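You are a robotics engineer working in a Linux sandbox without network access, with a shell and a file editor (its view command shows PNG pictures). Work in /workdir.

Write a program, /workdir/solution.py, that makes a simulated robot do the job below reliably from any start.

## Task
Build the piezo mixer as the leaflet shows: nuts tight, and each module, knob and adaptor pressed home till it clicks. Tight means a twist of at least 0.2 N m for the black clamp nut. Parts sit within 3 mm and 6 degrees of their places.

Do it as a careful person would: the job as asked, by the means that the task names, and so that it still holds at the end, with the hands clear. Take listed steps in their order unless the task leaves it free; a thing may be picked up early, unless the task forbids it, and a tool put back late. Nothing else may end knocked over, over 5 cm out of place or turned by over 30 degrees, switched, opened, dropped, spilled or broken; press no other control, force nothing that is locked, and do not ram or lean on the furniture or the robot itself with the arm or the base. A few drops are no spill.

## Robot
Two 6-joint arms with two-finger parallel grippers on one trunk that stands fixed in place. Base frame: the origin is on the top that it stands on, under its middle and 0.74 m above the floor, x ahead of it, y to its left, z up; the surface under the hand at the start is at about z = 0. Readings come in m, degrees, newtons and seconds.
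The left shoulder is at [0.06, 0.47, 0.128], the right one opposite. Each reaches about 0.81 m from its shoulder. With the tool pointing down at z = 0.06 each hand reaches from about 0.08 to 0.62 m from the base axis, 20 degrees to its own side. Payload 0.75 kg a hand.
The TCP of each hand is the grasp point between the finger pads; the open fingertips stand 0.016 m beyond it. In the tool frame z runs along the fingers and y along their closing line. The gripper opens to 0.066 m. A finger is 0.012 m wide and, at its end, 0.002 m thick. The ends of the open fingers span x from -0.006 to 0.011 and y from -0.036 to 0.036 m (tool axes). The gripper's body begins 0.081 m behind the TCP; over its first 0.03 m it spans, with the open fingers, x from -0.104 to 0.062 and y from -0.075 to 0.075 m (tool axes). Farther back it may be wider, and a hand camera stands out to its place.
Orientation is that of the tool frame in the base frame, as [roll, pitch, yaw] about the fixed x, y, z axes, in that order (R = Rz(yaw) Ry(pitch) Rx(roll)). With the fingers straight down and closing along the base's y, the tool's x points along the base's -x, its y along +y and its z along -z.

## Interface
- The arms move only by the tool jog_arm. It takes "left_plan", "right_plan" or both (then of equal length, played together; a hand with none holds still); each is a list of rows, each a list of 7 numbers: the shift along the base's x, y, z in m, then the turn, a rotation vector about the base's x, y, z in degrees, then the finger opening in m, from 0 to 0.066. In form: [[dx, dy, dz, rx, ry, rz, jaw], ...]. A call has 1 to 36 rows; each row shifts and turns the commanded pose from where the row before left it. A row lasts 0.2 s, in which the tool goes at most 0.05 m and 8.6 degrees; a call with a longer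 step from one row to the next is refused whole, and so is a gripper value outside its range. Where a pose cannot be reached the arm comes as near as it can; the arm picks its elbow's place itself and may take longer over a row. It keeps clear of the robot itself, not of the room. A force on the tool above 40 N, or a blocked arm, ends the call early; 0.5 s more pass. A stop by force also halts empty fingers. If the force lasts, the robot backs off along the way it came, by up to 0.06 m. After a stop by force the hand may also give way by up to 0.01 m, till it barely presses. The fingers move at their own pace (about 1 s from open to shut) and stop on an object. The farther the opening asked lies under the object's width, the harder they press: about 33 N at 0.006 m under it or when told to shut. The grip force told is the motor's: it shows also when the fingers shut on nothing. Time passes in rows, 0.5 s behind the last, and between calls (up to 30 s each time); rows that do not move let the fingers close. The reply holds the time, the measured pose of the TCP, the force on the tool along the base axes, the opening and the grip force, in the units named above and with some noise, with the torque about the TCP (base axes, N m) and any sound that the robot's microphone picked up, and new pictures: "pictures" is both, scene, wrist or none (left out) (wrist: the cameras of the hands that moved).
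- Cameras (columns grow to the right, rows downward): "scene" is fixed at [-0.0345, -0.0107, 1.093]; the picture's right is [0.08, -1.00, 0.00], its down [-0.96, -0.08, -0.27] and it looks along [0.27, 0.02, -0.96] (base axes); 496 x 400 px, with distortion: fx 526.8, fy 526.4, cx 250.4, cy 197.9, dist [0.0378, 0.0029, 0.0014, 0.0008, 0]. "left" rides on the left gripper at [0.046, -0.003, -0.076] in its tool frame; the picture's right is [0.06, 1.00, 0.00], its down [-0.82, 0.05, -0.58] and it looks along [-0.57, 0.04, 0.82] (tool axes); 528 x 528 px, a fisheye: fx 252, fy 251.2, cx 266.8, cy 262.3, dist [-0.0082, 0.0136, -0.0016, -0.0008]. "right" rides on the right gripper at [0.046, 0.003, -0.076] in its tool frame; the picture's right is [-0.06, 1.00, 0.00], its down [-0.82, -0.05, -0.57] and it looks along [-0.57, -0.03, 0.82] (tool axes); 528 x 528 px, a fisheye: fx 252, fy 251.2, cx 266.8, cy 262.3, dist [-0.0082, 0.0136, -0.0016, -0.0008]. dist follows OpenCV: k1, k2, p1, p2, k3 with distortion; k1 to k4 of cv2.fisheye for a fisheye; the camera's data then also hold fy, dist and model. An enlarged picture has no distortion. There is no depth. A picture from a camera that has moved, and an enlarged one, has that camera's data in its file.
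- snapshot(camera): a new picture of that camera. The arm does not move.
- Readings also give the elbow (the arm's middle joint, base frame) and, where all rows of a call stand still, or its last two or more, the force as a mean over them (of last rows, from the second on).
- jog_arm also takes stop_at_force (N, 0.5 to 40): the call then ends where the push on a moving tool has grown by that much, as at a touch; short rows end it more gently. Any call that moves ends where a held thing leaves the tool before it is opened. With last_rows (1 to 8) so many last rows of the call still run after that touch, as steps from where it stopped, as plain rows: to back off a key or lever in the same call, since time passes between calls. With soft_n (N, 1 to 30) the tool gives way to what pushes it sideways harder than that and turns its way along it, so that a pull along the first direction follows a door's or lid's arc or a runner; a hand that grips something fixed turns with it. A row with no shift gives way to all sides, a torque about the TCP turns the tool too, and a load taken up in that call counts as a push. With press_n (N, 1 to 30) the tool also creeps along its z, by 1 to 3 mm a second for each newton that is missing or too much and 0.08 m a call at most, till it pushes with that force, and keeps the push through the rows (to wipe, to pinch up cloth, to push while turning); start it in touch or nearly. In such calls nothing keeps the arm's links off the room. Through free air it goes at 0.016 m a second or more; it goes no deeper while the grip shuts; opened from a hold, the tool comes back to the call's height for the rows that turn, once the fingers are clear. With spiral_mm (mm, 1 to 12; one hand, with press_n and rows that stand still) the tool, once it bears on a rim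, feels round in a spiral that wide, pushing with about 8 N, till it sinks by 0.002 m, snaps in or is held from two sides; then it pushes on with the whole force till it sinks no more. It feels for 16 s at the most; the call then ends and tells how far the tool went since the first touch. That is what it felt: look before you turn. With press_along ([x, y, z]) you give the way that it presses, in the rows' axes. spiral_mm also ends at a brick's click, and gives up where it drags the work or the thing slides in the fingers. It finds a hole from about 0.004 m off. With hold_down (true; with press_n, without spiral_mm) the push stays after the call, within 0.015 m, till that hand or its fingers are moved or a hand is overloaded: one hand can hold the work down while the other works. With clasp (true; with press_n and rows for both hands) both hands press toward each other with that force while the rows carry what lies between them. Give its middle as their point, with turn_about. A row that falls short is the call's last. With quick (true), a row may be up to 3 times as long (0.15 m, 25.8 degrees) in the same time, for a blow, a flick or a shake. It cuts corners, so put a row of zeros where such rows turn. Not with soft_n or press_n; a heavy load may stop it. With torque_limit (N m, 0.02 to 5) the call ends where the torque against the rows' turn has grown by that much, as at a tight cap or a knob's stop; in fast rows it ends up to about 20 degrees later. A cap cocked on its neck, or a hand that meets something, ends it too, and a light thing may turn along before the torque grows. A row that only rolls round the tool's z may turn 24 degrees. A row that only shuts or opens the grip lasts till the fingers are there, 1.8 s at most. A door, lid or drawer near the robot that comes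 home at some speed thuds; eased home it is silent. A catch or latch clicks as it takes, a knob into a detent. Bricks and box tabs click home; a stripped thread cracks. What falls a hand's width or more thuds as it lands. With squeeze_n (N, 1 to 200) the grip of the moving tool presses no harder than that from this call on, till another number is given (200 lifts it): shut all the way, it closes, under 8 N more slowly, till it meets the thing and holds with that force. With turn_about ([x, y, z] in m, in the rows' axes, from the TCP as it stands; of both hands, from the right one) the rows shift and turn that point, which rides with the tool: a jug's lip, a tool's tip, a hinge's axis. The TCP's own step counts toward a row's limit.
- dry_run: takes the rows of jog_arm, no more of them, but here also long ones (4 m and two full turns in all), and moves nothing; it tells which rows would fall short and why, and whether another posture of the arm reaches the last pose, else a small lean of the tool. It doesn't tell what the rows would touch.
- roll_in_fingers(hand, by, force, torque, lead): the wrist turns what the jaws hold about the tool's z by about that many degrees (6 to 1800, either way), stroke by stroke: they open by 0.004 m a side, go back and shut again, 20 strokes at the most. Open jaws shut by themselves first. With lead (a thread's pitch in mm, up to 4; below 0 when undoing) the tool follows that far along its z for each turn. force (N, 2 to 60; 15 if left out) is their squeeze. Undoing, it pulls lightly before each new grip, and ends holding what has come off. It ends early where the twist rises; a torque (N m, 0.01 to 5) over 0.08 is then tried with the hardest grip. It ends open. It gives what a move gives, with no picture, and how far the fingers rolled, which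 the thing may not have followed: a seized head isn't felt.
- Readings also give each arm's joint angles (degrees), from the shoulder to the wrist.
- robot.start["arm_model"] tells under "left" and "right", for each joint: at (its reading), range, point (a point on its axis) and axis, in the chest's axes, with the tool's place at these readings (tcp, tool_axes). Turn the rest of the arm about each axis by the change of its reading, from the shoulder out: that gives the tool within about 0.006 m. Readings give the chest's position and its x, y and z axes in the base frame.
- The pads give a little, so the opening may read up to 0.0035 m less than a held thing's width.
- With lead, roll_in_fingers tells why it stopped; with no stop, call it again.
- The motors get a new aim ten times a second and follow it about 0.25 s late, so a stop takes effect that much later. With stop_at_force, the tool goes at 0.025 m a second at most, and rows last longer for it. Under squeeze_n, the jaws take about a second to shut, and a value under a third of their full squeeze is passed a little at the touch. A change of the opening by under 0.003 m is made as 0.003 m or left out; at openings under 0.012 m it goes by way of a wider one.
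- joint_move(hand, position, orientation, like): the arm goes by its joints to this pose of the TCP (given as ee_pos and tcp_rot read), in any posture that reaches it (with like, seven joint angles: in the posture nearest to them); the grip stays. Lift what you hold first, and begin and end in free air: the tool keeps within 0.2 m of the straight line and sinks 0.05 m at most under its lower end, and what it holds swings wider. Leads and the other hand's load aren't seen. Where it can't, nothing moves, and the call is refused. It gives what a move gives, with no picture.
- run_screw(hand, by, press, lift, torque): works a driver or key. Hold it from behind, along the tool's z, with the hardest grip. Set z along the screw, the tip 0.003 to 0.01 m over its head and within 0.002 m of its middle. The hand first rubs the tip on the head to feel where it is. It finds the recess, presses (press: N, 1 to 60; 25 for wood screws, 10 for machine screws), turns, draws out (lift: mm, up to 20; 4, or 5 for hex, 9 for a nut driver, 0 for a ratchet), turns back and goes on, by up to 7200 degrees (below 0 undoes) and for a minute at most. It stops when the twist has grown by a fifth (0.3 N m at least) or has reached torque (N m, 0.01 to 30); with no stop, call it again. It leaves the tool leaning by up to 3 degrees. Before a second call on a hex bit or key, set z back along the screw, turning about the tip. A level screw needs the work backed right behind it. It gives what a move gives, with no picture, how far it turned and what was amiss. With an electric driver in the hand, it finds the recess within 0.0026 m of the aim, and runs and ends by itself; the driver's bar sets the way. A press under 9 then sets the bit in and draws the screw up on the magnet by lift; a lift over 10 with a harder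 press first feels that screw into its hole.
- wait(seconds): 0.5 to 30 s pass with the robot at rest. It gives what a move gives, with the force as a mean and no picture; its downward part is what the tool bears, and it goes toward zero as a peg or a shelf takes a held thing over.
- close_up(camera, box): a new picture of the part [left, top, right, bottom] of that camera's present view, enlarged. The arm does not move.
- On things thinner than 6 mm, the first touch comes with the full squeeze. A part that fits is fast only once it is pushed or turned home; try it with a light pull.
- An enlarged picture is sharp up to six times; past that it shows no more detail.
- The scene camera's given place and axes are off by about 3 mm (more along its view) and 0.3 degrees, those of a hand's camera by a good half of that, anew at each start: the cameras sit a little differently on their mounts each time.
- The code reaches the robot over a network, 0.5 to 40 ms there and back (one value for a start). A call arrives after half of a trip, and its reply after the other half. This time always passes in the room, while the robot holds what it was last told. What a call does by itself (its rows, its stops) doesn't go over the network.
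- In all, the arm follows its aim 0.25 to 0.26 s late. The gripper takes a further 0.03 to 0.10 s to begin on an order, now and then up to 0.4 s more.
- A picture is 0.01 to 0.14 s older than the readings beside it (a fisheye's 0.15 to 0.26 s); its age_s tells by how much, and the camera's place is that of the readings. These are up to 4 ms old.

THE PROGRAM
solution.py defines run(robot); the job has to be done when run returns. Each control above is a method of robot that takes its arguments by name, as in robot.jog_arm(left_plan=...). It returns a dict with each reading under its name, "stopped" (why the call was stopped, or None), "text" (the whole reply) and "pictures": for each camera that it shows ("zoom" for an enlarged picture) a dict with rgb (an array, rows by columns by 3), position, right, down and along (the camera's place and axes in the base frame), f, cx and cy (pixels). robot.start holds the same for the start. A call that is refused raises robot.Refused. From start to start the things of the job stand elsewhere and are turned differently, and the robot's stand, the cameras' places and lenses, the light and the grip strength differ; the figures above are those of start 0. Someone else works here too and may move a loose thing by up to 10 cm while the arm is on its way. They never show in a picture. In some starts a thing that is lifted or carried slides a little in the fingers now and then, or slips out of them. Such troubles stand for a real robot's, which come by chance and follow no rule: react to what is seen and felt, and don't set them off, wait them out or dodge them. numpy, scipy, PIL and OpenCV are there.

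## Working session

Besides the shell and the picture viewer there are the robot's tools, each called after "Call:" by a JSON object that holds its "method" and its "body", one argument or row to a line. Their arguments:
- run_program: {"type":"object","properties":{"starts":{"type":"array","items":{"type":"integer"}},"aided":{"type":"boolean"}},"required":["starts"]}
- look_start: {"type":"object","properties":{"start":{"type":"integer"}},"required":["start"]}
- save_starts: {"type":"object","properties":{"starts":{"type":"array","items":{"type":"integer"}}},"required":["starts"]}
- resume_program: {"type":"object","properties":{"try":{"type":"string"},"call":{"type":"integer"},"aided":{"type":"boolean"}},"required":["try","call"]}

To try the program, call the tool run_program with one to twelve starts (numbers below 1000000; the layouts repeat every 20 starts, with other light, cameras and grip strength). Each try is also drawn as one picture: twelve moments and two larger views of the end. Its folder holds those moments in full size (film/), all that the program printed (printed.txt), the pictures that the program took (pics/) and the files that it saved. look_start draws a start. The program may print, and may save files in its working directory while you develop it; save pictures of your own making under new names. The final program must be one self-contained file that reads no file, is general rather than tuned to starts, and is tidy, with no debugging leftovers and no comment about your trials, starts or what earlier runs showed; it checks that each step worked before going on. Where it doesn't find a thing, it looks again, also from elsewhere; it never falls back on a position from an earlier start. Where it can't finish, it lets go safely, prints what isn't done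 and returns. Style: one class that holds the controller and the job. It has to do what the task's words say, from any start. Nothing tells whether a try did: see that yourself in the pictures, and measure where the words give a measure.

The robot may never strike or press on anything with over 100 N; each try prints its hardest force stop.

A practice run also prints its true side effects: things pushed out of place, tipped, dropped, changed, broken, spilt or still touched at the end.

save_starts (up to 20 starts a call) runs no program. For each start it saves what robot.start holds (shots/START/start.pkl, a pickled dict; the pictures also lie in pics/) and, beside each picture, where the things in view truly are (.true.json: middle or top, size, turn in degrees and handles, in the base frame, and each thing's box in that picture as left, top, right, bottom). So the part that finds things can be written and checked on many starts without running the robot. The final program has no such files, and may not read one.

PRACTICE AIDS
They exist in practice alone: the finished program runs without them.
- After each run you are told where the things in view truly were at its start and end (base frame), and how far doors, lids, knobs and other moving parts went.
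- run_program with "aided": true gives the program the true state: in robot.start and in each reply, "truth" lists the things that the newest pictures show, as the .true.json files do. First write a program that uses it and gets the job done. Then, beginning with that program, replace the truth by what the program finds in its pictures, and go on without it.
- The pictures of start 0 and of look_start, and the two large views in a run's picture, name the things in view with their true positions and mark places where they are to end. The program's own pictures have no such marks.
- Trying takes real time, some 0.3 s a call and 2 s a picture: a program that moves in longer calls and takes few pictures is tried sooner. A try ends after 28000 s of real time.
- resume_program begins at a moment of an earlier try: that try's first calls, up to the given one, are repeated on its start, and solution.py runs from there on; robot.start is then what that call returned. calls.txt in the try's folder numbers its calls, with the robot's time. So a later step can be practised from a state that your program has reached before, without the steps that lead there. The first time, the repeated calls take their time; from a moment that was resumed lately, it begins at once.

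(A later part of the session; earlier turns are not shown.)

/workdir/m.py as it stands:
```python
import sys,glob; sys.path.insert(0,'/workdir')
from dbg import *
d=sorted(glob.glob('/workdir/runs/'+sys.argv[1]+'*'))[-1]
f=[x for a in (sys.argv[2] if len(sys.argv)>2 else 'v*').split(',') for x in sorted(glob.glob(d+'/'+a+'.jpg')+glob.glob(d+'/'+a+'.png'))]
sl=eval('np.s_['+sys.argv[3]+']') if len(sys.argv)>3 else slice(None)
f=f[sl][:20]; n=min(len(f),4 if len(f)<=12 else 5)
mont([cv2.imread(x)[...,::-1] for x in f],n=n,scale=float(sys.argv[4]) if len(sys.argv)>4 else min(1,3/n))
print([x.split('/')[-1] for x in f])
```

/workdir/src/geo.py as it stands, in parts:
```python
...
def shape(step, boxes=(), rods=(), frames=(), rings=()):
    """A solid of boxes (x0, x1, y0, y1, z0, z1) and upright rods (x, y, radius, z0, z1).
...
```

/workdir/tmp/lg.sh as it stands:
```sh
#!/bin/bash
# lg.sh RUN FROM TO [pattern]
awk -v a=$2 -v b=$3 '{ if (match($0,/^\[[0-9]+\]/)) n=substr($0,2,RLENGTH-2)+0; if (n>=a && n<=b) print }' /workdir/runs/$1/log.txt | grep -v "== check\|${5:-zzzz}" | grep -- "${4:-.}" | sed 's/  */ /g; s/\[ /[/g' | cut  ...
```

Call:
{"method": "run_program", "body": {
  "starts": [200,205,206,207,208,213,214,215,218,219,202,211],
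  "aided": true
}}

```text
start 200: the program ran to its end; ended at 3602 s after 1317 calls; force stops 0; side effects: none; picture: runs/038_start200/film.png
truly, at the start (base frame, m): locking bar middle [0.448, 0.01, 0.021], turned -90.0 degrees; red module middle [0.399, 0.361, 0.023], turned 120.0 degrees; yellow module middle [0.371, -0.155, 0.032], turned -94.0 degrees; green module middle [0.383, 0.23, 0.025], turned -92.0 degrees; blue module middle [0.376, -0.214, 0.025], turned -83.0 degrees; white module middle [0.496, 0.285, 0.019], turned 0.0 degrees; red gain knob middle [0.137, 0.221, 0.009], turned -92.0 degrees; yellow gain knob middle [0.209, 0.254, 0.018], turned 142.0 degrees; green gain knob middle [0.25, -0.299, 0.018], turned 130.0 degrees; blue gain knob middle [0.312, 0.194, 0.018], turned -51.0 degrees; white master knob middle [0.253, -0.378, 0.009], turned -55.0 degrees; gold jack adaptor middle [0.199, 0.076, 0.041], turned -88.0 degrees; gold jack adaptor middle [0.199, 0.032, 0.041], turned -89.0 degrees; gold jack adaptor middle [0.199, -0.012, 0.041], turned -91.0 degrees; gold jack adaptor middle [0.199, -0.056, 0.041], turned -91.0 degrees; black clamp nut middle [0.532, -0.345, 0.007], turned 4.0 degrees
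truly, at the end (base frame, m): locking bar middle [0.379, 0.007, 0.055], turned -91.0 degrees; red module middle [0.345, 0.08, 0.042], turned -91.0 degrees; yellow module middle [0.344, 0.044, 0.042], turned -92.0 degrees; green module middle [0.343, 0.008, 0.042], turned -91.0 degrees; blue module middle [0.343, -0.028, 0.042], turned -91.0 degrees; white module middle [0.342, -0.064, 0.042], turned -91.0 degrees; red gain knob middle [0.137, 0.221, 0.009], turned -92.0 degrees; yellow gain knob middle [0.209, 0.254, 0.018], turned 142.0 degrees; green gain knob middle [0.25, -0.299, 0.018], turned 130.0 degrees; blue gain knob middle [0.312, 0.194, 0.018], turned -51.0 degrees; white master knob middle [0.253, -0.378, 0.009], turned -55.0 degrees; gold jack adaptor middle [0.199, 0.076, 0.041], turned -88.0 degrees; gold jack adaptor middle [0.199, 0.032, 0.041], turned -89.0 degrees; gold jack adaptor middle [0.199, -0.012, 0.041], turned -91.0 degrees; gold jack adaptor middle [0.199, -0.056, 0.041], turned -91.0 degrees; black clamp nut middle [0.381, 0.113, 0.072], turned -123.0 degrees
Trying again: no module is to be found.
Trying again: the module is not quite home.
Trying again: the locking bar is not quite home.
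Trying again: the locking bar is not quite home.
Giving up: CAP
end calls 1317 t 3602 cpu 385 rss 165 left {'clamp nut': ['left'], 'knob': ['red', 'yellow', 'green', 'blue', 'white'], 'adaptor': ['IN 1', 'IN 2', 'IN 3', 'IN 4']}

start 205: the program ran to its end; ended at 2626 s after 1151 calls; force stops 0; side effects: none; picture: runs/038_start205/film.png
truly, at the start (base frame, m): locking bar middle [0.448, -0.04, 0.021], turned -90.0 degrees; red module middle [0.379, 0.239, 0.025], turned 12.0 degrees; yellow module middle [0.407, -0.237, 0.025], turned 161.0 degrees; green module middle [0.485, 0.223, 0.023], turned -32.0 degrees; blue module middle [0.448, -0.407, 0.021], turned -147.0 degrees; white module middle [0.367, 0.144, 0.025], turned -73.0 degrees; red gain knob middle [0.187, 0.284, 0.018], turned -80.0 degrees; yellow gain knob middle [0.293, 0.195, 0.018], turned 92.0 degrees; green gain knob middle [0.191, -0.29, 0.018], turned -150.0 degrees; blue gain knob middle [0.223, 0.356, 0.009], turned 110.0 degrees; white master knob middle [0.225, -0.247, 0.018], turned -31.0 degrees; gold jack adaptor middle [0.199, 0.026, 0.041], turned -88.0 degrees; gold jack adaptor middle [0.199, -0.018, 0.041], turned -89.0 degrees; gold jack adaptor middle [0.199, -0.062, 0.041], turned -91.0 degrees; gold jack adaptor middle [0.199, -0.106, 0.041], turned -91.0 degrees; black clamp nut middle [0.484, -0.289, 0.009], turned -47.0 degrees
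truly, at the end (base frame, m): locking bar middle [0.376, -0.04, 0.055], turned -91.0 degrees; red module middle [0.341, 0.032, 0.042], turned -90.0 degrees; yellow module middle [0.34, -0.004, 0.042], turned -90.0 degrees; green module middle [0.34, -0.04, 0.042], turned -90.0 degrees; blue module middle [0.34, -0.076, 0.042], turned -90.0 degrees; white module middle [0.34, -0.112, 0.042], turned -90.0 degrees; red gain knob middle [0.315, 0.032, 0.059], turned -95.0 degrees; yellow gain knob middle [0.315, -0.004, 0.059], turned 131.0 degrees; green gain knob middle [0.315, -0.04, 0.059], turned -177.0 degrees; blue gain knob middle [0.314, -0.076, 0.059], turned 79.0 degrees; white master knob middle [0.314, -0.112, 0.059], turned -81.0 degrees; gold jack adaptor middle [0.266, 0.032, 0.052], turned -78.0 degrees; gold jack adaptor middle [0.266, -0.004, 0.052], turned -99.0 degrees; gold jack adaptor middle [0.265, -0.076, 0.052], turned -98.0 degrees; gold jack adaptor middle [0.266, -0.04, 0.052], turned -96.0 degrees; black clamp nut middle [0.376, 0.065, 0.068], turned 25.0 degrees
Trying again: the locking bar is not quite home.
Trying again: the adaptor is not quite home.
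end calls 1151 t 2626 cpu 189 rss 223 left {}

start 206: the program ran to its end; ended at 2373 s after 1046 calls; force stops 0; side effects: none; picture: runs/038_start206/film.png
truly, at the start (base frame, m): locking bar middle [0.498, 0.01, 0.021], turned -90.0 degrees; red module middle [0.491, 0.307, 0.025], turned -91.0 degrees; yellow module middle [0.434, -0.225, 0.025], turned 171.0 degrees; green module middle [0.443, 0.387, 0.016], turned -58.0 degrees; blue module middle [0.541, -0.316, 0.023], turned 55.0 degrees; white module middle [0.42, 0.18, 0.032], turned -86.0 degrees; red gain knob middle [0.217, 0.22, 0.018], turned 61.0 degrees; yellow gain knob middle [0.25, 0.341, 0.018], turned -91.0 degrees; green gain knob middle [0.4, -0.378, 0.009], turned 14.0 degrees; blue gain knob middle [0.3, 0.256, 0.018], turned 29.0 degrees; white master knob middle [0.275, -0.226, 0.018], turned -79.0 degrees; gold jack adaptor middle [0.249, 0.076, 0.041], turned -88.0 degrees; gold jack adaptor middle [0.249, 0.032, 0.041], turned -89.0 degrees; gold jack adaptor middle [0.249, -0.012, 0.041], turned -91.0 degrees; gold jack adaptor middle [0.249, -0.056, 0.041], turned -91.0 degrees; black clamp nut middle [0.444, -0.34, 0.009], turned -75.0 degrees
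truly, at the end (base frame, m): locking bar middle [0.426, 0.005, 0.055], turned -92.0 degrees; red module middle [0.393, 0.079, 0.042], turned -92.0 degrees; yellow module middle [0.392, 0.043, 0.042], turned -92.0 degrees; green module middle [0.391, 0.007, 0.042], turned -92.0 degrees; blue module middle [0.39, -0.029, 0.042], turned -91.0 degrees; white module middle [0.389, -0.065, 0.042], turned -92.0 degrees; red gain knob middle [0.368, 0.08, 0.059], turned 109.0 degrees; yellow gain knob middle [0.367, 0.044, 0.059], turned -112.0 degrees; green gain knob middle [0.365, 0.008, 0.059], turned 17.0 degrees; blue gain knob middle [0.364, -0.028, 0.059], turned 4.0 degrees; white master knob middle [0.363, -0.064, 0.059], turned -115.0 degrees; gold jack adaptor middle [0.319, 0.082, 0.052], turned -88.0 degrees; gold jack adaptor middle [0.317, 0.046, 0.052], turned -76.0 degrees; gold jack adaptor middle [0.316, 0.01, 0.052], turned -76.0 degrees; gold jack adaptor middle [0.315, -0.026, 0.052], turned -85.0 degrees; black clamp nut middle [0.423, -0.1, 0.068], turned -55.0 degrees
Trying again: the adaptor is not where it had been.
end calls 1046 t 2373 cpu 184 rss 214 left {}

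start 207: the program ran to its end; ended at 2256 s after 1012 calls; force stops 0; side effects: none; picture: runs/038_start207/film.png
truly, at the start (base frame, m): locking bar middle [0.498, 0.01, 0.021], turned -90.0 degrees; red module middle [0.47, 0.401, 0.016], turned 98.0 degrees; yellow module middle [0.42, -0.155, 0.032], turned -94.0 degrees; green module middle [0.523, 0.271, 0.025], turned -103.0 degrees; blue module middle [0.421, -0.22, 0.032], turned -90.0 degrees; white module middle [0.42, 0.18, 0.032], turned -86.0 degrees; red gain knob middle [0.058, 0.112, 0.009], turned -84.0 degrees; yellow gain knob middle [0.256, 0.217, 0.018], turned 136.0 degrees; green gain knob middle [0.328, -0.145, 0.018], turned -71.0 degrees; blue gain knob middle [0.307, 0.385, 0.009], turned -22.0 degrees; white master knob middle [0.404, -0.411, 0.009], turned -154.0 degrees; gold jack adaptor middle [0.249, 0.076, 0.041], turned -88.0 degrees; gold jack adaptor middle [0.249, 0.032, 0.041], turned -89.0 degrees; gold jack adaptor middle [0.249, -0.012, 0.041], turned -91.0 degrees; gold jack adaptor middle [0.249, -0.056, 0.041], turned -91.0 degrees; black clamp nut middle [0.468, -0.339, 0.011], turned -82.0 degrees
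truly, at the end (base frame, m): locking bar middle [0.402, 0.02, 0.055], turned -96.0 degrees; red module middle [0.374, 0.096, 0.042], turned -96.0 degrees; yellow module middle [0.37, 0.06, 0.042], turned -96.0 degrees; green module middle [0.367, 0.024, 0.042], turned -96.0 degrees; blue module middle [0.363, -0.012, 0.042], turned -96.0 degrees; white module middle [0.36, -0.047, 0.042], turned -96.0 degrees; red gain knob middle [0.349, 0.098, 0.059], turned -56.0 degrees; yellow gain knob middle [0.345, 0.063, 0.059], turned 122.0 degrees; green gain knob middle [0.341, 0.027, 0.059], turned -108.0 degrees; blue gain knob middle [0.338, -0.009, 0.059], turned -27.0 degrees; white master knob middle [0.334, -0.045, 0.059], turned -154.0 degrees; gold jack adaptor middle [0.296, 0.068, 0.052], turned -89.0 degrees; gold jack adaptor middle [0.293, 0.032, 0.052], turned -104.0 degrees; gold jack adaptor middle [0.289, -0.004, 0.052], turned -116.0 degrees; gold jack adaptor middle [0.3, 0.103, 0.052], turned -133.0 degrees; black clamp nut middle [0.413, 0.126, 0.068], turned 78.0 degrees
Trying again: the right hand stopped: stopped in row 8 (right hand): the held thing left the tool; the commanded pose is now the measured one.
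Trying again: the right hand stopped: stopped in row 16 (right hand): the arm was blocked; the commanded pose is now the measured one.
Trying again: the right hand stopped: stopped in row 10 (right hand): the arm was blocked; the commanded pose is now the measured one.
Trying again: the clamp nut slipped out of the right hand.
end calls 1012 t 2256 cpu 174 rss 222 left {}

start 208: the program ran to its end; ended at 2914 s after 1281 calls; force stops 0; side effects: none; picture: runs/038_start208/film.png
truly, at the start (base frame, m): locking bar middle [0.448, -0.04, 0.021], turned -90.0 degrees; red module middle [0.359, 0.357, 0.016], turned 116.0 degrees; yellow module middle [0.401, -0.252, 0.025], turned -145.0 degrees; green module middle [0.396, 0.189, 0.025], turned -79.0 degrees; blue module middle [0.441, -0.413, 0.021], turned -169.0 degrees; white module middle [0.449, 0.263, 0.025], turned -67.0 degrees; red gain knob middle [0.278, 0.314, 0.009], turned 175.0 degrees; yellow gain knob middle [0.1, 0.245, 0.009], turned -44.0 degrees; green gain knob middle [0.258, -0.224, 0.018], turned 74.0 degrees; blue gain knob middle [0.205, 0.166, 0.018], turned 160.0 degrees; white master knob middle [0.195, -0.23, 0.018], turned 85.0 degrees; gold jack adaptor middle [0.199, 0.026, 0.041], turned -88.0 degrees; gold jack adaptor middle [0.199, -0.018, 0.041], turned -89.0 degrees; gold jack adaptor middle [0.199, -0.062, 0.041], turned -91.0 degrees; gold jack adaptor middle [0.199, -0.106, 0.041], turned -91.0 degrees; black clamp nut middle [0.357, -0.389, 0.009], turned -152.0 degrees
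truly, at the end (base frame, m): locking bar middle [0.382, -0.046, 0.055], turned -94.0 degrees; red module middle [0.351, 0.028, 0.042], turned -94.0 degrees; yellow module middle [0.348, -0.008, 0.042], turned -94.0 degrees; green module middle [0.346, -0.044, 0.042], turned -94.0 degrees; blue module middle [0.343, -0.079, 0.042], turned -94.0 degrees; white module middle [0.341, -0.115, 0.042], turned -94.0 degrees; red gain knob middle [0.326, 0.03, 0.059], turned 58.0 degrees; yellow gain knob middle [0.323, -0.006, 0.059], turned -36.0 degrees; green gain knob middle [0.32, -0.042, 0.059], turned 0.0 degrees; blue gain knob middle [0.318, -0.078, 0.059], turned 141.0 degrees; white master knob middle [0.315, -0.113, 0.059], turned 23.0 degrees; gold jack adaptor middle [0.277, 0.034, 0.052], turned -76.0 degrees; gold jack adaptor middle [0.272, -0.038, 0.052], turned -79.0 degrees; gold jack adaptor middle [0.269, -0.074, 0.052], turned -106.0 degrees; gold jack adaptor middle [0.274, -0.002, 0.052], turned -104.0 degrees; black clamp nut middle [0.389, 0.06, 0.068], turned 173.0 degrees
Trying again: the right hand has no free way.
Trying again: the module is not where it had been.
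Trying again: the left hand stopped: stopped in row 15 (left hand): the held thing left the tool; the commanded pose is now the measured one.
Trying again: the clamp nut is not where it had been.
Trying again: the left hand stopped: stopped in row 7 (left hand): the held thing left the tool; the commanded pose is now the measured one.
Trying again: the clamp nut slipped out of the left hand.
end calls 1281 t 2914 cpu 212 rss 221 left {}

start 213: the program ran to its end; ended at 2553 s after 1101 calls; force stops 0; side effects: none; picture: runs/038_start213/film.png
truly, at the start (base frame, m): locking bar middle [0.448, -0.04, 0.021], turned -90.0 degrees; red module middle [0.374, 0.305, 0.023], turned 65.0 degrees; yellow module middle [0.414, -0.244, 0.025], turned -153.0 degrees; green module middle [0.465, 0.226, 0.025], turned 76.0 degrees; blue module middle [0.488, -0.363, 0.021], turned -29.0 degrees; white module middle [0.37, 0.13, 0.032], turned -86.0 degrees; red gain knob middle [0.181, 0.259, 0.018], turned -62.0 degrees; yellow gain knob middle [0.302, 0.235, 0.018], turned -125.0 degrees; green gain knob middle [0.297, -0.4, 0.009], turned -175.0 degrees; blue gain knob middle [0.295, 0.128, 0.018], turned -97.0 degrees; white master knob middle [0.211, -0.331, 0.018], turned 50.0 degrees; gold jack adaptor middle [0.199, 0.026, 0.041], turned -88.0 degrees; gold jack adaptor middle [0.199, -0.018, 0.041], turned -89.0 degrees; gold jack adaptor middle [0.199, -0.062, 0.041], turned -91.0 degrees; gold jack adaptor middle [0.199, -0.106, 0.041], turned -91.0 degrees; black clamp nut middle [0.368, -0.33, 0.016], turned -178.0 degrees
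truly, at the end (base frame, m): locking bar middle [0.381, -0.04, 0.055], turned -91.0 degrees; red module middle [0.345, 0.031, 0.042], turned -90.0 degrees; yellow module middle [0.345, -0.005, 0.042], turned -90.0 degrees; green module middle [0.344, -0.041, 0.042], turned -91.0 degrees; blue module middle [0.344, -0.077, 0.042], turned -91.0 degrees; white module middle [0.344, -0.113, 0.042], turned -91.0 degrees; red gain knob middle [0.319, 0.031, 0.059], turned -176.0 degrees; yellow gain knob middle [0.319, -0.005, 0.059], turned -155.0 degrees; green gain knob middle [0.319, -0.041, 0.059], turned -40.0 degrees; blue gain knob middle [0.318, -0.076, 0.059], turned -83.0 degrees; white master knob middle [0.318, -0.113, 0.059], turned 13.0 degrees; gold jack adaptor middle [0.27, 0.032, 0.052], turned -75.0 degrees; gold jack adaptor middle [0.27, -0.004, 0.052], turned -58.0 degrees; gold jack adaptor middle [0.27, -0.04, 0.052], turned -94.0 degrees; gold jack adaptor middle [0.269, -0.076, 0.052], turned -88.0 degrees; black clamp nut middle [0.379, -0.147, 0.068], turned -141.0 degrees
Trying again: the adaptor is not where it had been.
Trying again: the adaptor is not where it had been.
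end calls 1101 t 2553 cpu 203 rss 220 left {}

start 214: the program ran to its end; ended at 2516 s after 1057 calls; force stops 0; side effects: none; picture: runs/038_start214/film.png
truly, at the start (base frame, m): locking bar middle [0.448, 0.01, 0.021], turned -90.0 degrees; red module middle [0.372, 0.384, 0.021], turned 152.0 degrees; yellow module middle [0.37, -0.155, 0.032], turned -94.0 degrees; green module middle [0.37, 0.245, 0.032], turned -88.0 degrees; blue module middle [0.371, -0.22, 0.032], turned -90.0 degrees; white module middle [0.37, 0.18, 0.032], turned -86.0 degrees; red gain knob middle [0.133, 0.225, 0.009], turned 91.0 degrees; yellow gain knob middle [0.203, 0.307, 0.018], turned -100.0 degrees; green gain knob middle [0.288, -0.195, 0.018], turned -70.0 degrees; blue gain knob middle [0.241, 0.224, 0.018], turned -49.0 degrees; white master knob middle [0.202, -0.28, 0.018], turned -129.0 degrees; gold jack adaptor middle [0.199, 0.076, 0.041], turned -88.0 degrees; gold jack adaptor middle [0.199, 0.032, 0.041], turned -89.0 degrees; gold jack adaptor middle [0.199, -0.012, 0.041], turned -91.0 degrees; gold jack adaptor middle [0.199, -0.056, 0.041], turned -91.0 degrees; black clamp nut middle [0.414, -0.308, 0.016], turned 87.0 degrees
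truly, at the end (base frame, m): locking bar middle [0.379, 0.008, 0.055], turned -90.0 degrees; red module middle [0.345, 0.081, 0.042], turned -91.0 degrees; yellow module middle [0.345, 0.045, 0.042], turned -91.0 degrees; green module middle [0.344, 0.009, 0.042], turned -90.0 degrees; blue module middle [0.344, -0.027, 0.042], turned -91.0 degrees; white module middle [0.344, -0.063, 0.042], turned -90.0 degrees; red gain knob middle [0.319, 0.082, 0.059], turned -73.0 degrees; yellow gain knob middle [0.319, 0.046, 0.059], turned -69.0 degrees; green gain knob middle [0.319, 0.01, 0.059], turned -90.0 degrees; blue gain knob middle [0.318, -0.026, 0.059], turned 17.0 degrees; white master knob middle [0.318, -0.062, 0.059], turned -150.0 degrees; gold jack adaptor middle [0.27, 0.082, 0.052], turned -87.0 degrees; gold jack adaptor middle [0.281, 0.019, 0.052], turned -158.0 degrees; gold jack adaptor middle [0.27, 0.01, 0.052], turned -81.0 degrees; gold jack adaptor middle [0.269, -0.026, 0.052], turned -102.0 degrees; black clamp nut middle [0.379, -0.097, 0.068], turned 138.0 degrees
Trying again: the adaptor is not to be seen in the fingers.
Trying again: the adaptor is not to be seen in the fingers.
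Trying again: there is no place for the adaptor.
Trying again: there is no place for the adaptor.
Trying again: there is no place for the adaptor.
Trying again: there is no place for the adaptor.
Trying again: there is no place for the adaptor.
Trying again: there is no place for the adaptor.
Trying again: there is no place for the adaptor.
Trying again: there is no place for the adaptor.
Trying again: there is no place for the adaptor.
Trying again: there is no place for the adaptor.
end calls 1057 t 2516 cpu 178 rss 221 left {'adaptor': ['IN 2']}

start 215: the program ran to its end; ended at 2446 s after 1085 calls; force stops 0; side effects: none; picture: runs/038_start215/film.png
truly, at the start (base frame, m): locking bar middle [0.398, 0.01, 0.021], turned -90.0 degrees; red module middle [0.366, 0.387, 0.016], turned 95.0 degrees; yellow module middle [0.321, -0.155, 0.032], turned -94.0 degrees; green module middle [0.371, 0.167, 0.025], turned -90.0 degrees; blue module middle [0.415, -0.364, 0.016], turned -63.0 degrees; white module middle [0.397, 0.294, 0.025], turned 175.0 degrees; red gain knob middle [0.265, 0.333, 0.018], turned -139.0 degrees; yellow gain knob middle [0.129, 0.26, 0.018], turned -145.0 degrees; green gain knob middle [0.123, -0.224, 0.018], turned 35.0 degrees; blue gain knob middle [0.122, 0.298, 0.018], turned 72.0 degrees; white master knob middle [0.202, -0.343, 0.009], turned -179.0 degrees; gold jack adaptor middle [0.149, 0.076, 0.041], turned -88.0 degrees; gold jack adaptor middle [0.149, 0.032, 0.041], turned -89.0 degrees; gold jack adaptor middle [0.149, -0.012, 0.041], turned -91.0 degrees; gold jack adaptor middle [0.149, -0.056, 0.041], turned -91.0 degrees; black clamp nut middle [0.317, -0.314, 0.016], turned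 -69.0 degrees
truly, at the end (base frame, m): locking bar middle [0.33, 0.009, 0.055], turned -90.0 degrees; red module middle [0.294, 0.082, 0.042], turned -90.0 degrees; yellow module middle [0.294, 0.046, 0.042], turned -90.0 degrees; green module middle [0.294, 0.01, 0.042], turned -90.0 degrees; blue module middle [0.294, -0.026, 0.042], turned -90.0 degrees; white module middle [0.294, -0.062, 0.042], turned -90.0 degrees; red gain knob middle [0.269, 0.082, 0.059], turned -112.0 degrees; yellow gain knob middle [0.269, 0.046, 0.059], turned -125.0 degrees; green gain knob middle [0.269, 0.01, 0.059], turned -62.0 degrees; blue gain knob middle [0.268, -0.026, 0.059], turned 72.0 degrees; white master knob middle [0.268, -0.062, 0.059], turned -154.0 degrees; gold jack adaptor middle [0.22, 0.082, 0.052], turned -73.0 degrees; gold jack adaptor middle [0.22, 0.046, 0.052], turned -92.0 degrees; gold jack adaptor middle [0.219, 0.01, 0.052], turned -106.0 degrees; gold jack adaptor middle [0.219, -0.026, 0.052], turned -102.0 degrees; black clamp nut middle [0.329, -0.096, 0.068], turned -71.0 degrees
Trying again: the fingers did not close well on the knob.
Trying again: the right hand stopped: out of reach.
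Trying again: the right hand stopped: out of reach.
end calls 1085 t 2446 cpu 189 rss 220 left {}

start 218: the program ran to its end; ended at 1713 s after 649 calls; force stops 0; side effects: none; picture: runs/038_start218/film.png
truly, at the start (base frame, m): locking bar middle [0.448, -0.04, 0.021], turned -90.0 degrees; red module middle [0.438, 0.327, 0.018], turned 108.0 degrees; yellow module middle [0.383, -0.392, 0.023], turned -130.0 degrees; green module middle [0.362, 0.241, 0.025], turned 83.0 degrees; blue module middle [0.371, -0.27, 0.032], turned -90.0 degrees; white module middle [0.37, 0.13, 0.032], turned -86.0 degrees; red gain knob middle [0.142, 0.198, 0.009], turned -88.0 degrees; yellow gain knob middle [0.236, 0.234, 0.018], turned 152.0 degrees; green gain knob middle [0.255, -0.291, 0.018], turned 96.0 degrees; blue gain knob middle [0.193, 0.245, 0.018], turned -178.0 degrees; white master knob middle [0.276, -0.418, 0.009], turned -37.0 degrees; gold jack adaptor middle [0.199, 0.026, 0.041], turned -88.0 degrees; gold jack adaptor middle [0.199, -0.018, 0.041], turned -89.0 degrees; gold jack adaptor middle [0.199, -0.062, 0.041], turned -91.0 degrees; gold jack adaptor middle [0.199, -0.106, 0.041], turned -91.0 degrees; black clamp nut middle [0.471, -0.307, 0.016], turned -63.0 degrees
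truly, at the end (base frame, m): locking bar middle [0.488, -0.06, 0.007], turned -87.0 degrees; red module middle [0.346, 0.032, 0.042], turned -90.0 degrees; yellow module middle [0.346, -0.004, 0.042], turned -90.0 degrees; green module middle [0.346, -0.04, 0.042], turned -90.0 degrees; blue module middle [0.345, -0.076, 0.042], turned -90.0 degrees; white module middle [0.345, -0.112, 0.042], turned -91.0 degrees; red gain knob middle [0.142, 0.198, 0.009], turned -88.0 degrees; yellow gain knob middle [0.236, 0.234, 0.018], turned 152.0 degrees; green gain knob middle [0.255, -0.291, 0.018], turned 96.0 degrees; blue gain knob middle [0.193, 0.245, 0.018], turned -178.0 degrees; white master knob middle [0.276, -0.418, 0.009], turned -37.0 degrees; gold jack adaptor middle [0.199, 0.026, 0.041], turned -88.0 degrees; gold jack adaptor middle [0.199, -0.018, 0.041], turned -89.0 degrees; gold jack adaptor middle [0.199, -0.062, 0.041], turned -91.0 degrees; gold jack adaptor middle [0.199, -0.106, 0.041], turned -91.0 degrees; black clamp nut middle [0.471, -0.307, 0.016], turned -63.0 degrees
Trying again: the module slipped out of the left hand.
Trying again: the module is not where it had been.
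Trying again: the module slipped out of the right hand.
Trying again: the locking bar slipped out of the right hand.
Trying again: no hand can get at a locking bar.
Trying again: no hand can get at a locking bar.
Trying again: no hand can get at a locking bar.
Trying again: no hand can get at a locking bar.
Trying again: no hand can get at a locking bar.
Trying again: no hand can get at a locking bar.
Trying again: no hand can get at a locking bar.
Trying again: no hand can get at a locking bar.
end calls 649 t 1713 cpu 199 rss 166 left {'locking bar': ['only'], 'clamp nut': ['left', 'right'], 'knob': ['red', 'yellow', 'green', 'blue', 'white'], 'adaptor': ['IN 1', 'IN 2', 'IN 3', 'IN 4']}

start 219: the program ran to its end; ended at 2183 s after 978 calls; force stops 0; side effects: none; picture: runs/038_start219/film.png
truly, at the start (base frame, m): locking bar middle [0.398, 0.01, 0.021], turned -90.0 degrees; red module middle [0.323, 0.328, 0.025], turned -89.0 degrees; yellow module middle [0.313, -0.214, 0.025], turned -12.0 degrees; green module middle [0.32, 0.245, 0.032], turned -88.0 degrees; blue module middle [0.366, -0.373, 0.016], turned 110.0 degrees; white module middle [0.32, 0.18, 0.032], turned -86.0 degrees; red gain knob middle [0.127, 0.271, 0.018], turned 171.0 degrees; yellow gain knob middle [0.253, 0.189, 0.018], turned -164.0 degrees; green gain knob middle [0.252, -0.276, 0.018], turned -112.0 degrees; blue gain knob middle [0.174, 0.318, 0.018], turned -73.0 degrees; white master knob middle [0.252, -0.138, 0.018], turned -85.0 degrees; gold jack adaptor middle [0.149, 0.076, 0.041], turned -88.0 degrees; gold jack adaptor middle [0.149, 0.032, 0.041], turned -89.0 degrees; gold jack adaptor middle [0.149, -0.012, 0.041], turned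 -91.0 degrees; gold jack adaptor middle [0.149, -0.056, 0.041], turned -91.0 degrees; black clamp nut middle [0.435, -0.315, 0.009], turned -42.0 degrees
truly, at the end (base frame, m): locking bar middle [0.33, 0.011, 0.055], turned -90.0 degrees; red module middle [0.294, 0.082, 0.042], turned -89.0 degrees; yellow module middle [0.294, 0.046, 0.042], turned -89.0 degrees; green module middle [0.295, 0.01, 0.042], turned -89.0 degrees; blue module middle [0.295, -0.026, 0.042], turned -90.0 degrees; white module middle [0.295, -0.062, 0.042], turned -90.0 degrees; red gain knob middle [0.269, 0.082, 0.059], turned 169.0 degrees; yellow gain knob middle [0.269, 0.046, 0.059], turned -106.0 degrees; green gain knob middle [0.269, 0.01, 0.059], turned -122.0 degrees; blue gain knob middle [0.269, -0.026, 0.059], turned -78.0 degrees; white master knob middle [0.269, -0.062, 0.059], turned -123.0 degrees; gold jack adaptor middle [0.22, 0.082, 0.052], turned -75.0 degrees; gold jack adaptor middle [0.22, 0.046, 0.052], turned -85.0 degrees; gold jack adaptor middle [0.22, 0.01, 0.052], turned -88.0 degrees; gold jack adaptor middle [0.22, -0.026, 0.052], turned -87.0 degrees; black clamp nut middle [0.33, 0.117, 0.068], turned 85.0 degrees
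Trying again: the locking bar is not quite home.
end calls 978 t 2183 cpu 166 rss 217 left {}

start 202: the program ran to its end; ended at 2384 s after 1050 calls; force stops 0; side effects: none; picture: runs/038_start202/film.png
truly, at the start (base frame, m): locking bar middle [0.448, -0.04, 0.021], turned -90.0 degrees; red module middle [0.356, 0.331, 0.02], turned 72.0 degrees; yellow module middle [0.512, -0.373, 0.023], turned 9.0 degrees; green module middle [0.37, 0.195, 0.032], turned -88.0 degrees; blue module middle [0.42, -0.217, 0.025], turned 35.0 degrees; white module middle [0.463, 0.266, 0.025], turned 118.0 degrees; red gain knob middle [0.319, 0.119, 0.018], turned -34.0 degrees; yellow gain knob middle [0.192, 0.349, 0.009], turned -40.0 degrees; green gain knob middle [0.232, -0.366, 0.018], turned -14.0 degrees; blue gain knob middle [0.189, 0.204, 0.018], turned -179.0 degrees; white master knob middle [0.249, -0.326, 0.018], turned 80.0 degrees; gold jack adaptor middle [0.199, 0.026, 0.041], turned -88.0 degrees; gold jack adaptor middle [0.199, -0.018, 0.041], turned -89.0 degrees; gold jack adaptor middle [0.199, -0.062, 0.041], turned -91.0 degrees; gold jack adaptor middle [0.199, -0.106, 0.041], turned -91.0 degrees; black clamp nut middle [0.555, -0.305, 0.007], turned -86.0 degrees
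truly, at the end (base frame, m): locking bar middle [0.379, -0.039, 0.055], turned -89.0 degrees; red module middle [0.342, 0.033, 0.042], turned -89.0 degrees; yellow module middle [0.342, -0.003, 0.042], turned -89.0 degrees; green module middle [0.343, -0.039, 0.042], turned -89.0 degrees; blue module middle [0.343, -0.075, 0.042], turned -89.0 degrees; white module middle [0.344, -0.111, 0.042], turned -89.0 degrees; red gain knob middle [0.316, 0.033, 0.059], turned 2.0 degrees; yellow gain knob middle [0.317, -0.003, 0.059], turned -11.0 degrees; green gain knob middle [0.317, -0.039, 0.059], turned -27.0 degrees; blue gain knob middle [0.318, -0.075, 0.059], turned 39.0 degrees; white master knob middle [0.318, -0.111, 0.059], turned 39.0 degrees; gold jack adaptor middle [0.267, 0.032, 0.052], turned -81.0 degrees; gold jack adaptor middle [0.268, -0.004, 0.052], turned -85.0 degrees; gold jack adaptor middle [0.268, -0.04, 0.052], turned -99.0 degrees; gold jack adaptor middle [0.269, -0.076, 0.052], turned -96.0 degrees; black clamp nut middle [0.377, 0.068, 0.068], turned 31.0 degrees

end calls 1050 t 2384 cpu 173 rss 215 left {}

start 211: the program ran to its end; ended at 2509 s after 1076 calls; force stops 1, the hardest at 43 N; side effects: none; picture: runs/038_start211/film.png
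truly, at the start (base frame, m): locking bar middle [0.448, -0.04, 0.021], turned -90.0 degrees; red module middle [0.382, 0.323, 0.022], turned 37.0 degrees; yellow module middle [0.37, -0.205, 0.032], turned -94.0 degrees; green module middle [0.37, 0.195, 0.032], turned -88.0 degrees; blue module middle [0.415, -0.417, 0.016], turned 38.0 degrees; white module middle [0.37, 0.13, 0.032], turned -86.0 degrees; red gain knob middle [0.206, 0.261, 0.018], turned -23.0 degrees; yellow gain knob middle [0.312, 0.295, 0.018], turned 138.0 degrees; green gain knob middle [0.181, -0.247, 0.018], turned 26.0 degrees; blue gain knob middle [0.174, 0.192, 0.018], turned -18.0 degrees; white master knob middle [0.277, -0.321, 0.018], turned 31.0 degrees; gold jack adaptor middle [0.199, 0.026, 0.041], turned -88.0 degrees; gold jack adaptor middle [0.199, -0.018, 0.041], turned -89.0 degrees; gold jack adaptor middle [0.199, -0.062, 0.041], turned -91.0 degrees; gold jack adaptor middle [0.199, -0.106, 0.041], turned -91.0 degrees; black clamp nut middle [0.5, -0.323, 0.007], turned 127.0 degrees
truly, at the end (base frame, m): locking bar middle [0.38, -0.041, 0.055], turned -91.0 degrees; red module middle [0.345, 0.031, 0.042], turned -91.0 degrees; yellow module middle [0.345, -0.005, 0.042], turned -91.0 degrees; green module middle [0.344, -0.041, 0.042], turned -91.0 degrees; blue module middle [0.344, -0.077, 0.042], turned -92.0 degrees; white module middle [0.343, -0.113, 0.042], turned -91.0 degrees; red gain knob middle [0.32, 0.031, 0.059], turned -47.0 degrees; yellow gain knob middle [0.319, -0.004, 0.059], turned 125.0 degrees; green gain knob middle [0.319, -0.041, 0.059], turned 35.0 degrees; blue gain knob middle [0.318, -0.076, 0.059], turned 98.0 degrees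; white master knob middle [0.318, -0.112, 0.059], turned 4.0 degrees; gold jack adaptor middle [0.271, 0.032, 0.052], turned -83.0 degrees; gold jack adaptor middle [0.27, -0.004, 0.052], turned -86.0 degrees; gold jack adaptor middle [0.27, -0.04, 0.052], turned -95.0 degrees; gold jack adaptor middle [0.269, -0.076, 0.052], turned -92.0 degrees; black clamp nut middle [0.378, -0.147, 0.068], turned 134.0 degrees
Trying again: the left hand stopped: stopped in row 4 (left hand): the force on the tool passed its limit at 43 N (the readings are from after the sto
Trying again: the knob is not to be seen in the fingers.
end calls 1076 t 2509 cpu 171 rss 217 left {}
```

```bash
cd /workdir; awk 'NR%12==0' tmp/mon.txt | head -14; pkill -f mon.sh; tmp/lg.sh 038_start200 0 2000 . "look\|both\|cal\|leaflet" | cut -c1-150 | awk '/bar|Trying|hunt|found|console \[|^ /' | head -90
```

```text
05:40:01 1686 2298 11.73 25
05:46:03 1529 2455 3.63 25
05:52:03 1571 2413 2.52 25
05:58:04 1582 2402 2.83 23
06:04:05 1560 2423 2.27 23
06:10:06 591 3393 0.43 5
06:16:07 487 3497 0.32 3
[61] found yellow module 0.75/180 [368.3 -155.1 34.8] tilt 1 yaw -4 d 
[61] found yellow module 0.85/213 [368.9 -154.5 34.8] tilt 1 yaw -4 d 
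[65] found blue module 0.71/182 [373.5 -210.2 24.8] tilt 79 yaw 7 d 
[65] found blue module 0.72/207 [373.5 -210. 25.5] tilt 78 yaw 7 d 
[73] found white knob 0.74/60 [252.1 -378. -0.5] tilt 1 yaw 0 d 
[73] found white knob 0.69/46 [253. -378.5 -0.4] tilt 1 yaw -0 d 
[77] found green knob 0.76/68 [248.8 -298.7 8.3] tilt 1 yaw 0 d 
[77] found green knob 0.73/58 [249.4 -299. 8.7] tilt 1 yaw 0 d 
[82] found clamp nut 0.74/56 [532.6 -344.5 -0.5] tilt 5 yaw 0 d 
[82] found clamp nut 0.74/55 [533.2 -344.9 -0.2] tilt 7 yaw 0 d 
[87] found clamp nut 0.84/85 [322.7 -413.3 -0.3] tilt 2 yaw -140 d 
[87] found clamp nut 0.74/48 [324. -413.2 0. ] tilt 6 yaw -140 d 
[97] found red knob 0.77/65 [142.6 218. 9.4] tilt 90 yaw 89 d 
[97] found red knob 0.71/43 [142.9 218.3 9.2] tilt 90 yaw 89 d 
[102] found green module 0.77/259 [379.9 234.5 25.6] tilt 78 yaw -2 d 
[102] found green module 0.73/209 [379.9 234.3 25. ] tilt 78 yaw -2 d 
[112] found yellow knob 0.67/47 [205.9 252.2 8.8] tilt 1 yaw -0 d 
[112] found yellow knob 0.67/44 [205.6 252.6 9.4] tilt 1 yaw -0 d 
[116] found blue knob 0.71/55 [309.3 193.8 9. ] tilt 1 yaw -0 d 
[116] found blue knob 0.85/83 [309.1 193.6 9.2] tilt 1 yaw -0 d 
[144] found red module 0.71/205 [398.7 360.7 24.2] tilt 72 yaw -122 d 
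[144] found red module 0.71/186 [399.1 360.8 23.8] tilt 72 yaw -122 d 
console [323.2 9.8 44.7] tilt 0 yaw 0
 adaptor [196.9 76.1 37.1] tilt 0 yaw 0 0 [0. 0. 0. 0.]
 adaptor [197.2 32.1 37.1] tilt 0 yaw 0 0 [0. 0. 0. 0.]
 adaptor [197.4 -11.9 37.1] tilt 0 yaw 0 0 [0. 0. 0. 0.]
 adaptor [197.7 -55.9 37.1] tilt 0 yaw 0 0 [0. 0. 0. 0.]
 locking bar [446.9 10.6 26.2] tilt 0 yaw 0 384 [0. 0. 0. 0.]
 yellow module [368.9 -154.5 34.8] tilt 1 yaw -4 393 [0. 1.09 0. 0. ]
 blue module [373.5 -210. 25.5] tilt 78 yaw 7 389 [0. 0. 0. 0.76]
 white knob [252.1 -378. -0.5] tilt 1 yaw 0 106 [0. 0.02 0.01 0. ]
 green knob [248.8 -298.7 8.3] tilt 1 yaw 0 126 [0. 0. 0.85 0. ]
 clamp nut [532.6 -344.5 -0.5] tilt 5 yaw 0 110 [0. 0. 0. 0.]
 clamp nut [322.7 -413.3 -0.3] tilt 2 yaw -140 134 [0. 0. 0. 0.]
 red knob [142.6 218. 9.4] tilt 90 yaw 89 109 [1.1 0. 0. 0. ]
 green module [379.9 234.5 25.6] tilt 78 yaw -2 467 [0. 0. 0.9 0. ]
 yellow knob [205.9 252.2 8.8] tilt 1 yaw -0 90 [0. 0.99 0. 0. ]
 blue knob [309.1 193.6 9.2] tilt 1 yaw -0 138 [0. 0. 0. 0.7]
 red module [398.7 360.7 24.2] tilt 72 yaw -122 391 [1.07 0. 0. 0. ]
[391] hunt 0.00/0 d 
[491] hunt 0.00/0 d 
[519] hunt 0.00/0 d 
[523] hunt 0.00/0 d 
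[537] hunt 0.00/0 d 
[541] hunt 0.00/0 d 
[562] hunt 0.00/0 d 
[567] hunt 0.00/0 d 
[625] hunt 0.00/0 d 
[657] hunt 0.00/0 d 
[666] hunt 0.00/0 d 
[690] hunt 0.00/0 d 
[699] hunt 0.00/0 d 
[705] hunt 0.00/0 d 
[711] hunt 0.00/0 d 
[716] hunt 0.00/0 d 
[719] hunt 0.00/0 d 
[723] hunt 0.00/0 d 
[728] hunt 0.00/0 d 
[735] hunt 0.00/0 d 
[744] hunt 0.00/0 d 
[749] hunt 0.00/0 d 
[757] hunt 0.00/0 d 
Trying again: no module is to be found.
[765] hunt 0.00/0 d 
[848] hunt 0.00/0 d 
[871] hunt 0.00/0 d 
[875] hunt 0.00/0 d 
[893] hunt 0.00/0 d 
[900] hunt 0.00/0 d 
[910] hunt 0.00/0 d 
[915] hunt 0.00/0 d 
[920] found white module 0.64/161 [496.3 285.6 18.3] tilt 94 yaw -113 d 
[920] found white module 0.76/218 [496.2 285.6 18.3] tilt 94 yaw -113 d 
Trying again: the module is not quite home.
[1043] move locking bar left w14 tilt 10->10 cost 19 only
[1051] near locking bar 0.79/175 [446.5 10.6 25.5] tilt 1 yaw 0 d [-0.45 0.06 -0.69 -0.63 -0.16 0.02]
[1059] held locking bar 0.83/117 [444.9 12.8 74.4] tilt 0 yaw 0 d [0.49 0.51 0.92 0.52 -0.03 -0.13] 0.83/117 0.83/117
[1059] move locking bar left w14 tilt 10->10 cost 25 only
[1063] held locking bar 0.83/115 [379.7 11.1 110.8] tilt 0 yaw 0 d [-0.22 0.41 -0.03 0.04 -0.01 0.05] 0.83/115 0.83/114
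[1069] held locking bar 0.82/109 [379.9 10.5 101.8] tilt 0 yaw -0 d [-0.24 0.47 -0.07 -0.1 -0.01 -0.12] 0.82/109 0.82/110
[1082] seated locking bar 0.87/218 [378.6 10.1 71.2] tilt 1 yaw 0 d [0.28 0.01 -0.12 -0.44 -0.62 0.03] [-1. -0.76 10.9 -0.49 -0.57 -0.07] [0. 0. 0. 0.
Trying again: the locking bar is not quite home.
[1083] move locking bar left w14 tilt 1->0 cost 16 only
[1088] near locking bar 0.80/129 [378.2 8.8 71.7] tilt 1 yaw 0 d [-0.33 -1.3 0.46 0.77 -0.17 0.04]
[1101] seated locking bar 0.82/140 [378.8 9.7 72.3] tilt 0 yaw 0 d [0.39 0.89 0.59 -0.6 0.82 -0.06] [-0.37 -0.58 12.18 -0.44 -0.04 -0.06] [0. 0. 0. 0.
Trying again: the locking bar is not quite home.
[1102] move locking bar right w14 tilt 0->0 cost 16 only
[1111] near locking bar 0.82/132 [379.9 10.1 70.3] tilt 1 yaw 0 d [1.08 0.47 -1.99 -0.91 -0.02 0.04]
[1119] held locking bar 0.78/78 [380.6 9.6 121.2] tilt 1 yaw 0 d [0.32 -0.18 0.43 0.71 -0.01 0.1 ] 0.78/78 0.81/83
[1119] move locking bar right w14 tilt 1->1 cost 17 only
```

```bash
cd /workdir; grep "look\|both" runs/038_start200/log.txt | sed 's/  */ /g; s/\[ /[/g' | awk '{ if ($2=="look") { x=substr($3,2)+0; y=$4+0; show=(x>450&&x<545&&y>240&&y<330) } if (show) print }' | cut -c1-150 | head -24; echo; W=130 tmp/lg.sh 038_start200 1069 1101 . "console"; echo; W=130 tmp/lg.sh 038_start205 0 2000 . console | grep -B7 -A12 "bar is not quite" | cut -c1-130
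```

```text
[146] look [494. 314. 0.] modu 0.50/55 knob 0.37/6 clam 0.33/5 [499.1 284.8 26.9] tilt 73 yaw -114
[148] look [478. 255. 0.] modu 0.46/60 knob 0.44/9 clam 0.36/5 [497.7 284.2 20. ] tilt 86 yaw -114
[150] look [523. 314. 0.] modu 0.47/45 knob 0.39/7 clam 0.31/4 [497.2 284.1 25.3] tilt 83 yaw -114
[152] look [471. 319. 9.] modu 0.59/112 knob 0.38/8 clam 0.34/5 [494.9 285.4 17.6] tilt 97 yaw 65
[154] look [471. 319. 9.] modu 0.35/16 knob 0.39/7 clam 0.39/8 [452. 310.6 18.3] tilt 2 yaw -90
[154] both module [0.67 0.59] [167, 110] [494.85 285.56 17.32] -0.14
[162] look [498. 250. 0.] modu 0.55/93 knob 0.41/11 clam 0.34/5 [497.9 285.6 16.2] tilt 90 yaw -114
[164] look [498. 250. 0.] modu 0.47/43 knob 0.48/15 clam 0.36/6 [499.2 284.1 20.3] tilt 80 yaw -114
[164] both module [0.62 0.5 ] [119, 68] [496.77 284.31 20.1 ] 0.04
[168] look [510. 272. 0.] modu 0.53/78 knob 0.48/14 clam 0.38/8 [498. 285.1 19.2] tilt 86 yaw -113
[170] look [510. 272. 0.] modu 0.51/66 knob 0.42/10 clam 0.32/4 [499.8 284.1 19.5] tilt 79 yaw -114
[170] both module [0.54 0.52] [78, 71] [497.04 284.16 24.27] 0.1
[172] look [465. 256. 9.] modu 0.39/32 knob 0.47/12 clam 0.35/6 [497.3 282.8 27. ] tilt 74 yaw -109
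[493] look [499. 325. 0.] modu 0.47/40 knob 0.45/13 clam 0.35/6 [499.6 284.9 26.7] tilt 72 yaw 67
[495] look [484. 244. 0.] modu 0.44/30 knob 0.45/11 clam 0.35/7 [499.7 287.6 27.2] tilt 77 yaw -109
[497] look [498. 255. 0.] modu 0.53/85 knob 0.43/9 clam 0.35/6 [498.4 285.4 16.8] tilt 89 yaw -113
[499] look [498. 255. 0.] modu 0.37/21 knob 0.45/10 clam 0.32/5 [503.9 292. 17.4] tilt 78 yaw 67
[499] both module [0.59 0.5 ] [101, 64] [497.47 284.51 20.03] 0.04
[501] look [481. 262. 0.] modu 0.43/43 knob 0.41/8 clam 0.36/6 [501.2 285.3 18.8] tilt 78 yaw -113
[503] look [529. 325. 0.] modu 0.34/16 knob 0.34/5 clam 0.31/4 [500.4 292.5 15.6] tilt 86 yaw -113
[513] look [481. 315. 0.] modu 0.54/74 knob 0.39/8 clam 0.34/5 [500.5 283.8 20.7] tilt 74 yaw -113
[515] look [481. 315. 0.] modu 0.38/30 knob 0.42/9 clam 0.38/8 [504.4 283.8 11.4] tilt 77 yaw 67
[515] both module [0.48 0.53] [52, 74] [500.55 283.81 20.72] 0.27
[525] look [514. 283. 0.] modu 0.54/80 knob 0.44/9 clam 0.34/6 [498.8 285.6 18.5] tilt 86 yaw -113

[1069] held locking bar 0.82/109 [379.9 10.5 101.8] tilt 0 yaw -0 d [-0.24 0.47 -0.07 -0.1 -0.01 -0.12] 0.82/109 0.82/110
[1072] over [0.01 -0.28 0.58 -0.15 0.08 -0.15] F [0.1 0.4 1. ] gap 13.2
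[1073] in [0.05 -0.23 0.07 -0.18 0.19 -0.3 ] F [0.2 0.7 0.2] gap 13.2
[1074] deep [-0.65 -1.02 -0.46 0.06 -0.01 -0.09] F [1.1 -1.6 2.4] gap 13.2
[1076] home [-1. -0.55 11.37 -0.01 0.07 0.08] F [0.2 -0.2 7.1] gap 13.2 False
[1082] seated locking bar 0.87/218 [378.6 10.1 71.2] tilt 1 yaw 0 d [0.28 0.01 -0.12 -0.44 -0.62 0.03] [-1. -0.76 10.9 -0.49 -0.57
Trying again: the locking bar is not quite home.
[1083] move locking bar left w14 tilt 1->0 cost 16 only
[1088] near locking bar 0.80/129 [378.2 8.8 71.7] tilt 1 yaw 0 d [-0.33 -1.3 0.46 0.77 -0.17 0.04]
[1090] at [1.25 -0.15 -1.95 -0.17 -0.25 -0.25] F [0.8 -1.6 2.4] gap 28.3
[1093] shut [1.25 -0.21 2.97 -0.07 -0.16 -0.29] F [4.2 -7.2 5.3] gap 13.2
[1096] home [-1.15 -2.05 11.39 0.17 -0.84 -0.11] F [-1.8 2.7 2.2] gap 13.2 False
[1101] seated locking bar 0.82/140 [378.8 9.7 72.3] tilt 0 yaw 0 d [0.39 0.89 0.59 -0.6 0.82 -0.06] [-0.37 -0.58 12.18 -0.44 -0.04
Trying again: the locking bar is not quite home.

[516] held locking bar 0.84/134 [372.8 -35.2 103.1] tilt 1 yaw 0 d [0.01 -0.2 -0.28 0.05 0.01 0.03] 0.84/134 0.84/136
[525] over [0.49 -0.67 -1.02 0.3 0.03 -0.07] F [1. 0.6 0.6] gap 13.3
[526] in [-0.42 -1.24 -4.28 0.38 -0.27 -0.2 ] F [0.6 1.7 11.5] gap 13.3
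[527] jog_arm {'press_n': 9, 'press_along': [0, 0, -1], 'spiral_mm': 3} the right tool went since the first touch: [-0.0011, -0.00
[527] spiral [0.23 -0.09 -11.2 0.25 -1.08 -0.3 ] F [-1.6 -1.7 2.6] gap 13.3
[529] home [0.14 -0.17 11.45 1.28 -0.45 0.29] F [0.6 0.3 11.1] gap 13.3 False
[535] seated locking bar 0.92/287 [372.8 -35. 70.6] tilt 1 yaw 0 d [0.53 0.46 0.61 -0.21 0.89 -0.21] [0.76 -0.02 11.43 0.89 0.38 -
Trying again: the locking bar is not quite home.
[536] move locking bar right w14 tilt 1->0 cost 14 only
[540] near locking bar 0.91/186 [372.3 -34.6 71.4] tilt 1 yaw 0 d [-0.49 0.41 0.84 -0.69 0.49 -0.04]
[544] at [-0.38 -0.2 0.17 -0.07 -0.29 0.03] F [1.4 2.8 1.5] gap 28.3
[546] shut [-0.46 0.5 -0.53 -0.17 -0.19 -0.07] F [-3.6 -5.4 -0.5] gap 13.3
[549] home [-0.24 0.4 12.04 0.31 0.77 -0.15] F [-5.2 -6.5 0.3] gap 13.3 False
[554] seated locking bar 0.82/134 [372.3 -34.8 59.4] tilt 0 yaw 0 d [0.7 -0.22 -11.71 0.25 -0.67 0.12] [0.59 0.57 -0.64 0.46 0.09 
[554] move clamp nut right w25.6 tilt 2->0 cost 12 right
[558] near clamp nut 0.78/68 [281.6 -406. 0.4] tilt 0 yaw -118 d [0.47 -0.45 0.09 -1.69 -0.2 -0.01]
[563] at [1.31 -0.12 -0.69 -0.19 0.19 -0.19] F [0.4 0. 1.5] gap 39.3
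[565] shut [1.54 -0.34 -0.3 -0.09 0.29 -0.18] F [-2.8 0.6 0. ] gap 24.8
[567] held clamp nut 0.81/61 [283.7 -407.7 51. ] tilt 0 yaw -118 d [0.21 1.25 -0.4 -0.06 -0.06 0. ] 0.81/61 0.82/67
[567] move clamp nut right w25.6 tilt 0->0 cost 12 right
```

```bash
cd /workdir; ls runs/038_start200/pics | awk -F_ '$1>=1066 && $1<=1083' | tr '\n' ' '; ls runs/038_start200/pics | wc -l; ls runs/038_start200/pics | tail -3; sed -n '1066,1084p' runs/038_start200/calls.txt | cut -c1-80
```

```text
1079_zoom.json 1079_zoom.png 1080_zoom.json 1080_zoom.png 800
989_zoom.png
993_zoom.json
993_zoom.png
1066 3098.9 s jog_arm
1067 3099.0 s close_up
1068 3099.0 s close_up
1069 3099.1 s close_up
1070 3099.9 s close_up
1071 3102.9 s jog_arm
1072 3105.7 s jog_arm
1073 3107.6 s jog_arm
1074 3109.8 s jog_arm
1075 3110.9 s jog_arm
1076 3111.8 s jog_arm
1077 3112.8 s jog_arm
1078 3115.3 s jog_arm
1079 3115.4 s close_up
1080 3115.5 s close_up
1081 3115.5 s close_up
1082 3115.6 s close_up
1083 3117.3 s jog_arm
1084 3119.0 s jog_arm
```

```bash
cd /workdir; cat > tmp/crop.py <<'E'
import sys,cv2,numpy as np
# crop.py out f1 f2 ... (montage at full size)
ims=[cv2.imread(f) for f in sys.argv[1:]]; h=max(i.shape[0] for i in ims)
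cv2.imwrite('/workdir/tmp/m.png',np.hstack([cv2.resize(i,(i.shape[1]*h//i.shape[0],h)) for i in ims]))
E
ls runs/038_start205/pics | awk -F_ '$1>=528 && $1<=536' | tr '\n' ' '; ls runs/038_start205/v053*; python m.py 038_start205 'v053*,v0517*' ; ls runs/038_start200/pics | sort -n | awk 'NR%80==0' | tr '\n' ' '
```

```text
runs/038_start205/v0532_console.jpg
runs/038_start205/v0535_seated.jpg
['v0532_console.jpg', 'v0535_seated.jpg', 'v0517_console.jpg']
117_zoom.png 213_zoom.png 435_zoom.png 539_zoom.png 646_zoom.png 780_left.png 891_zoom.png 1026_zoom.png 1172_zoom.png 1384_zoom.png 
```

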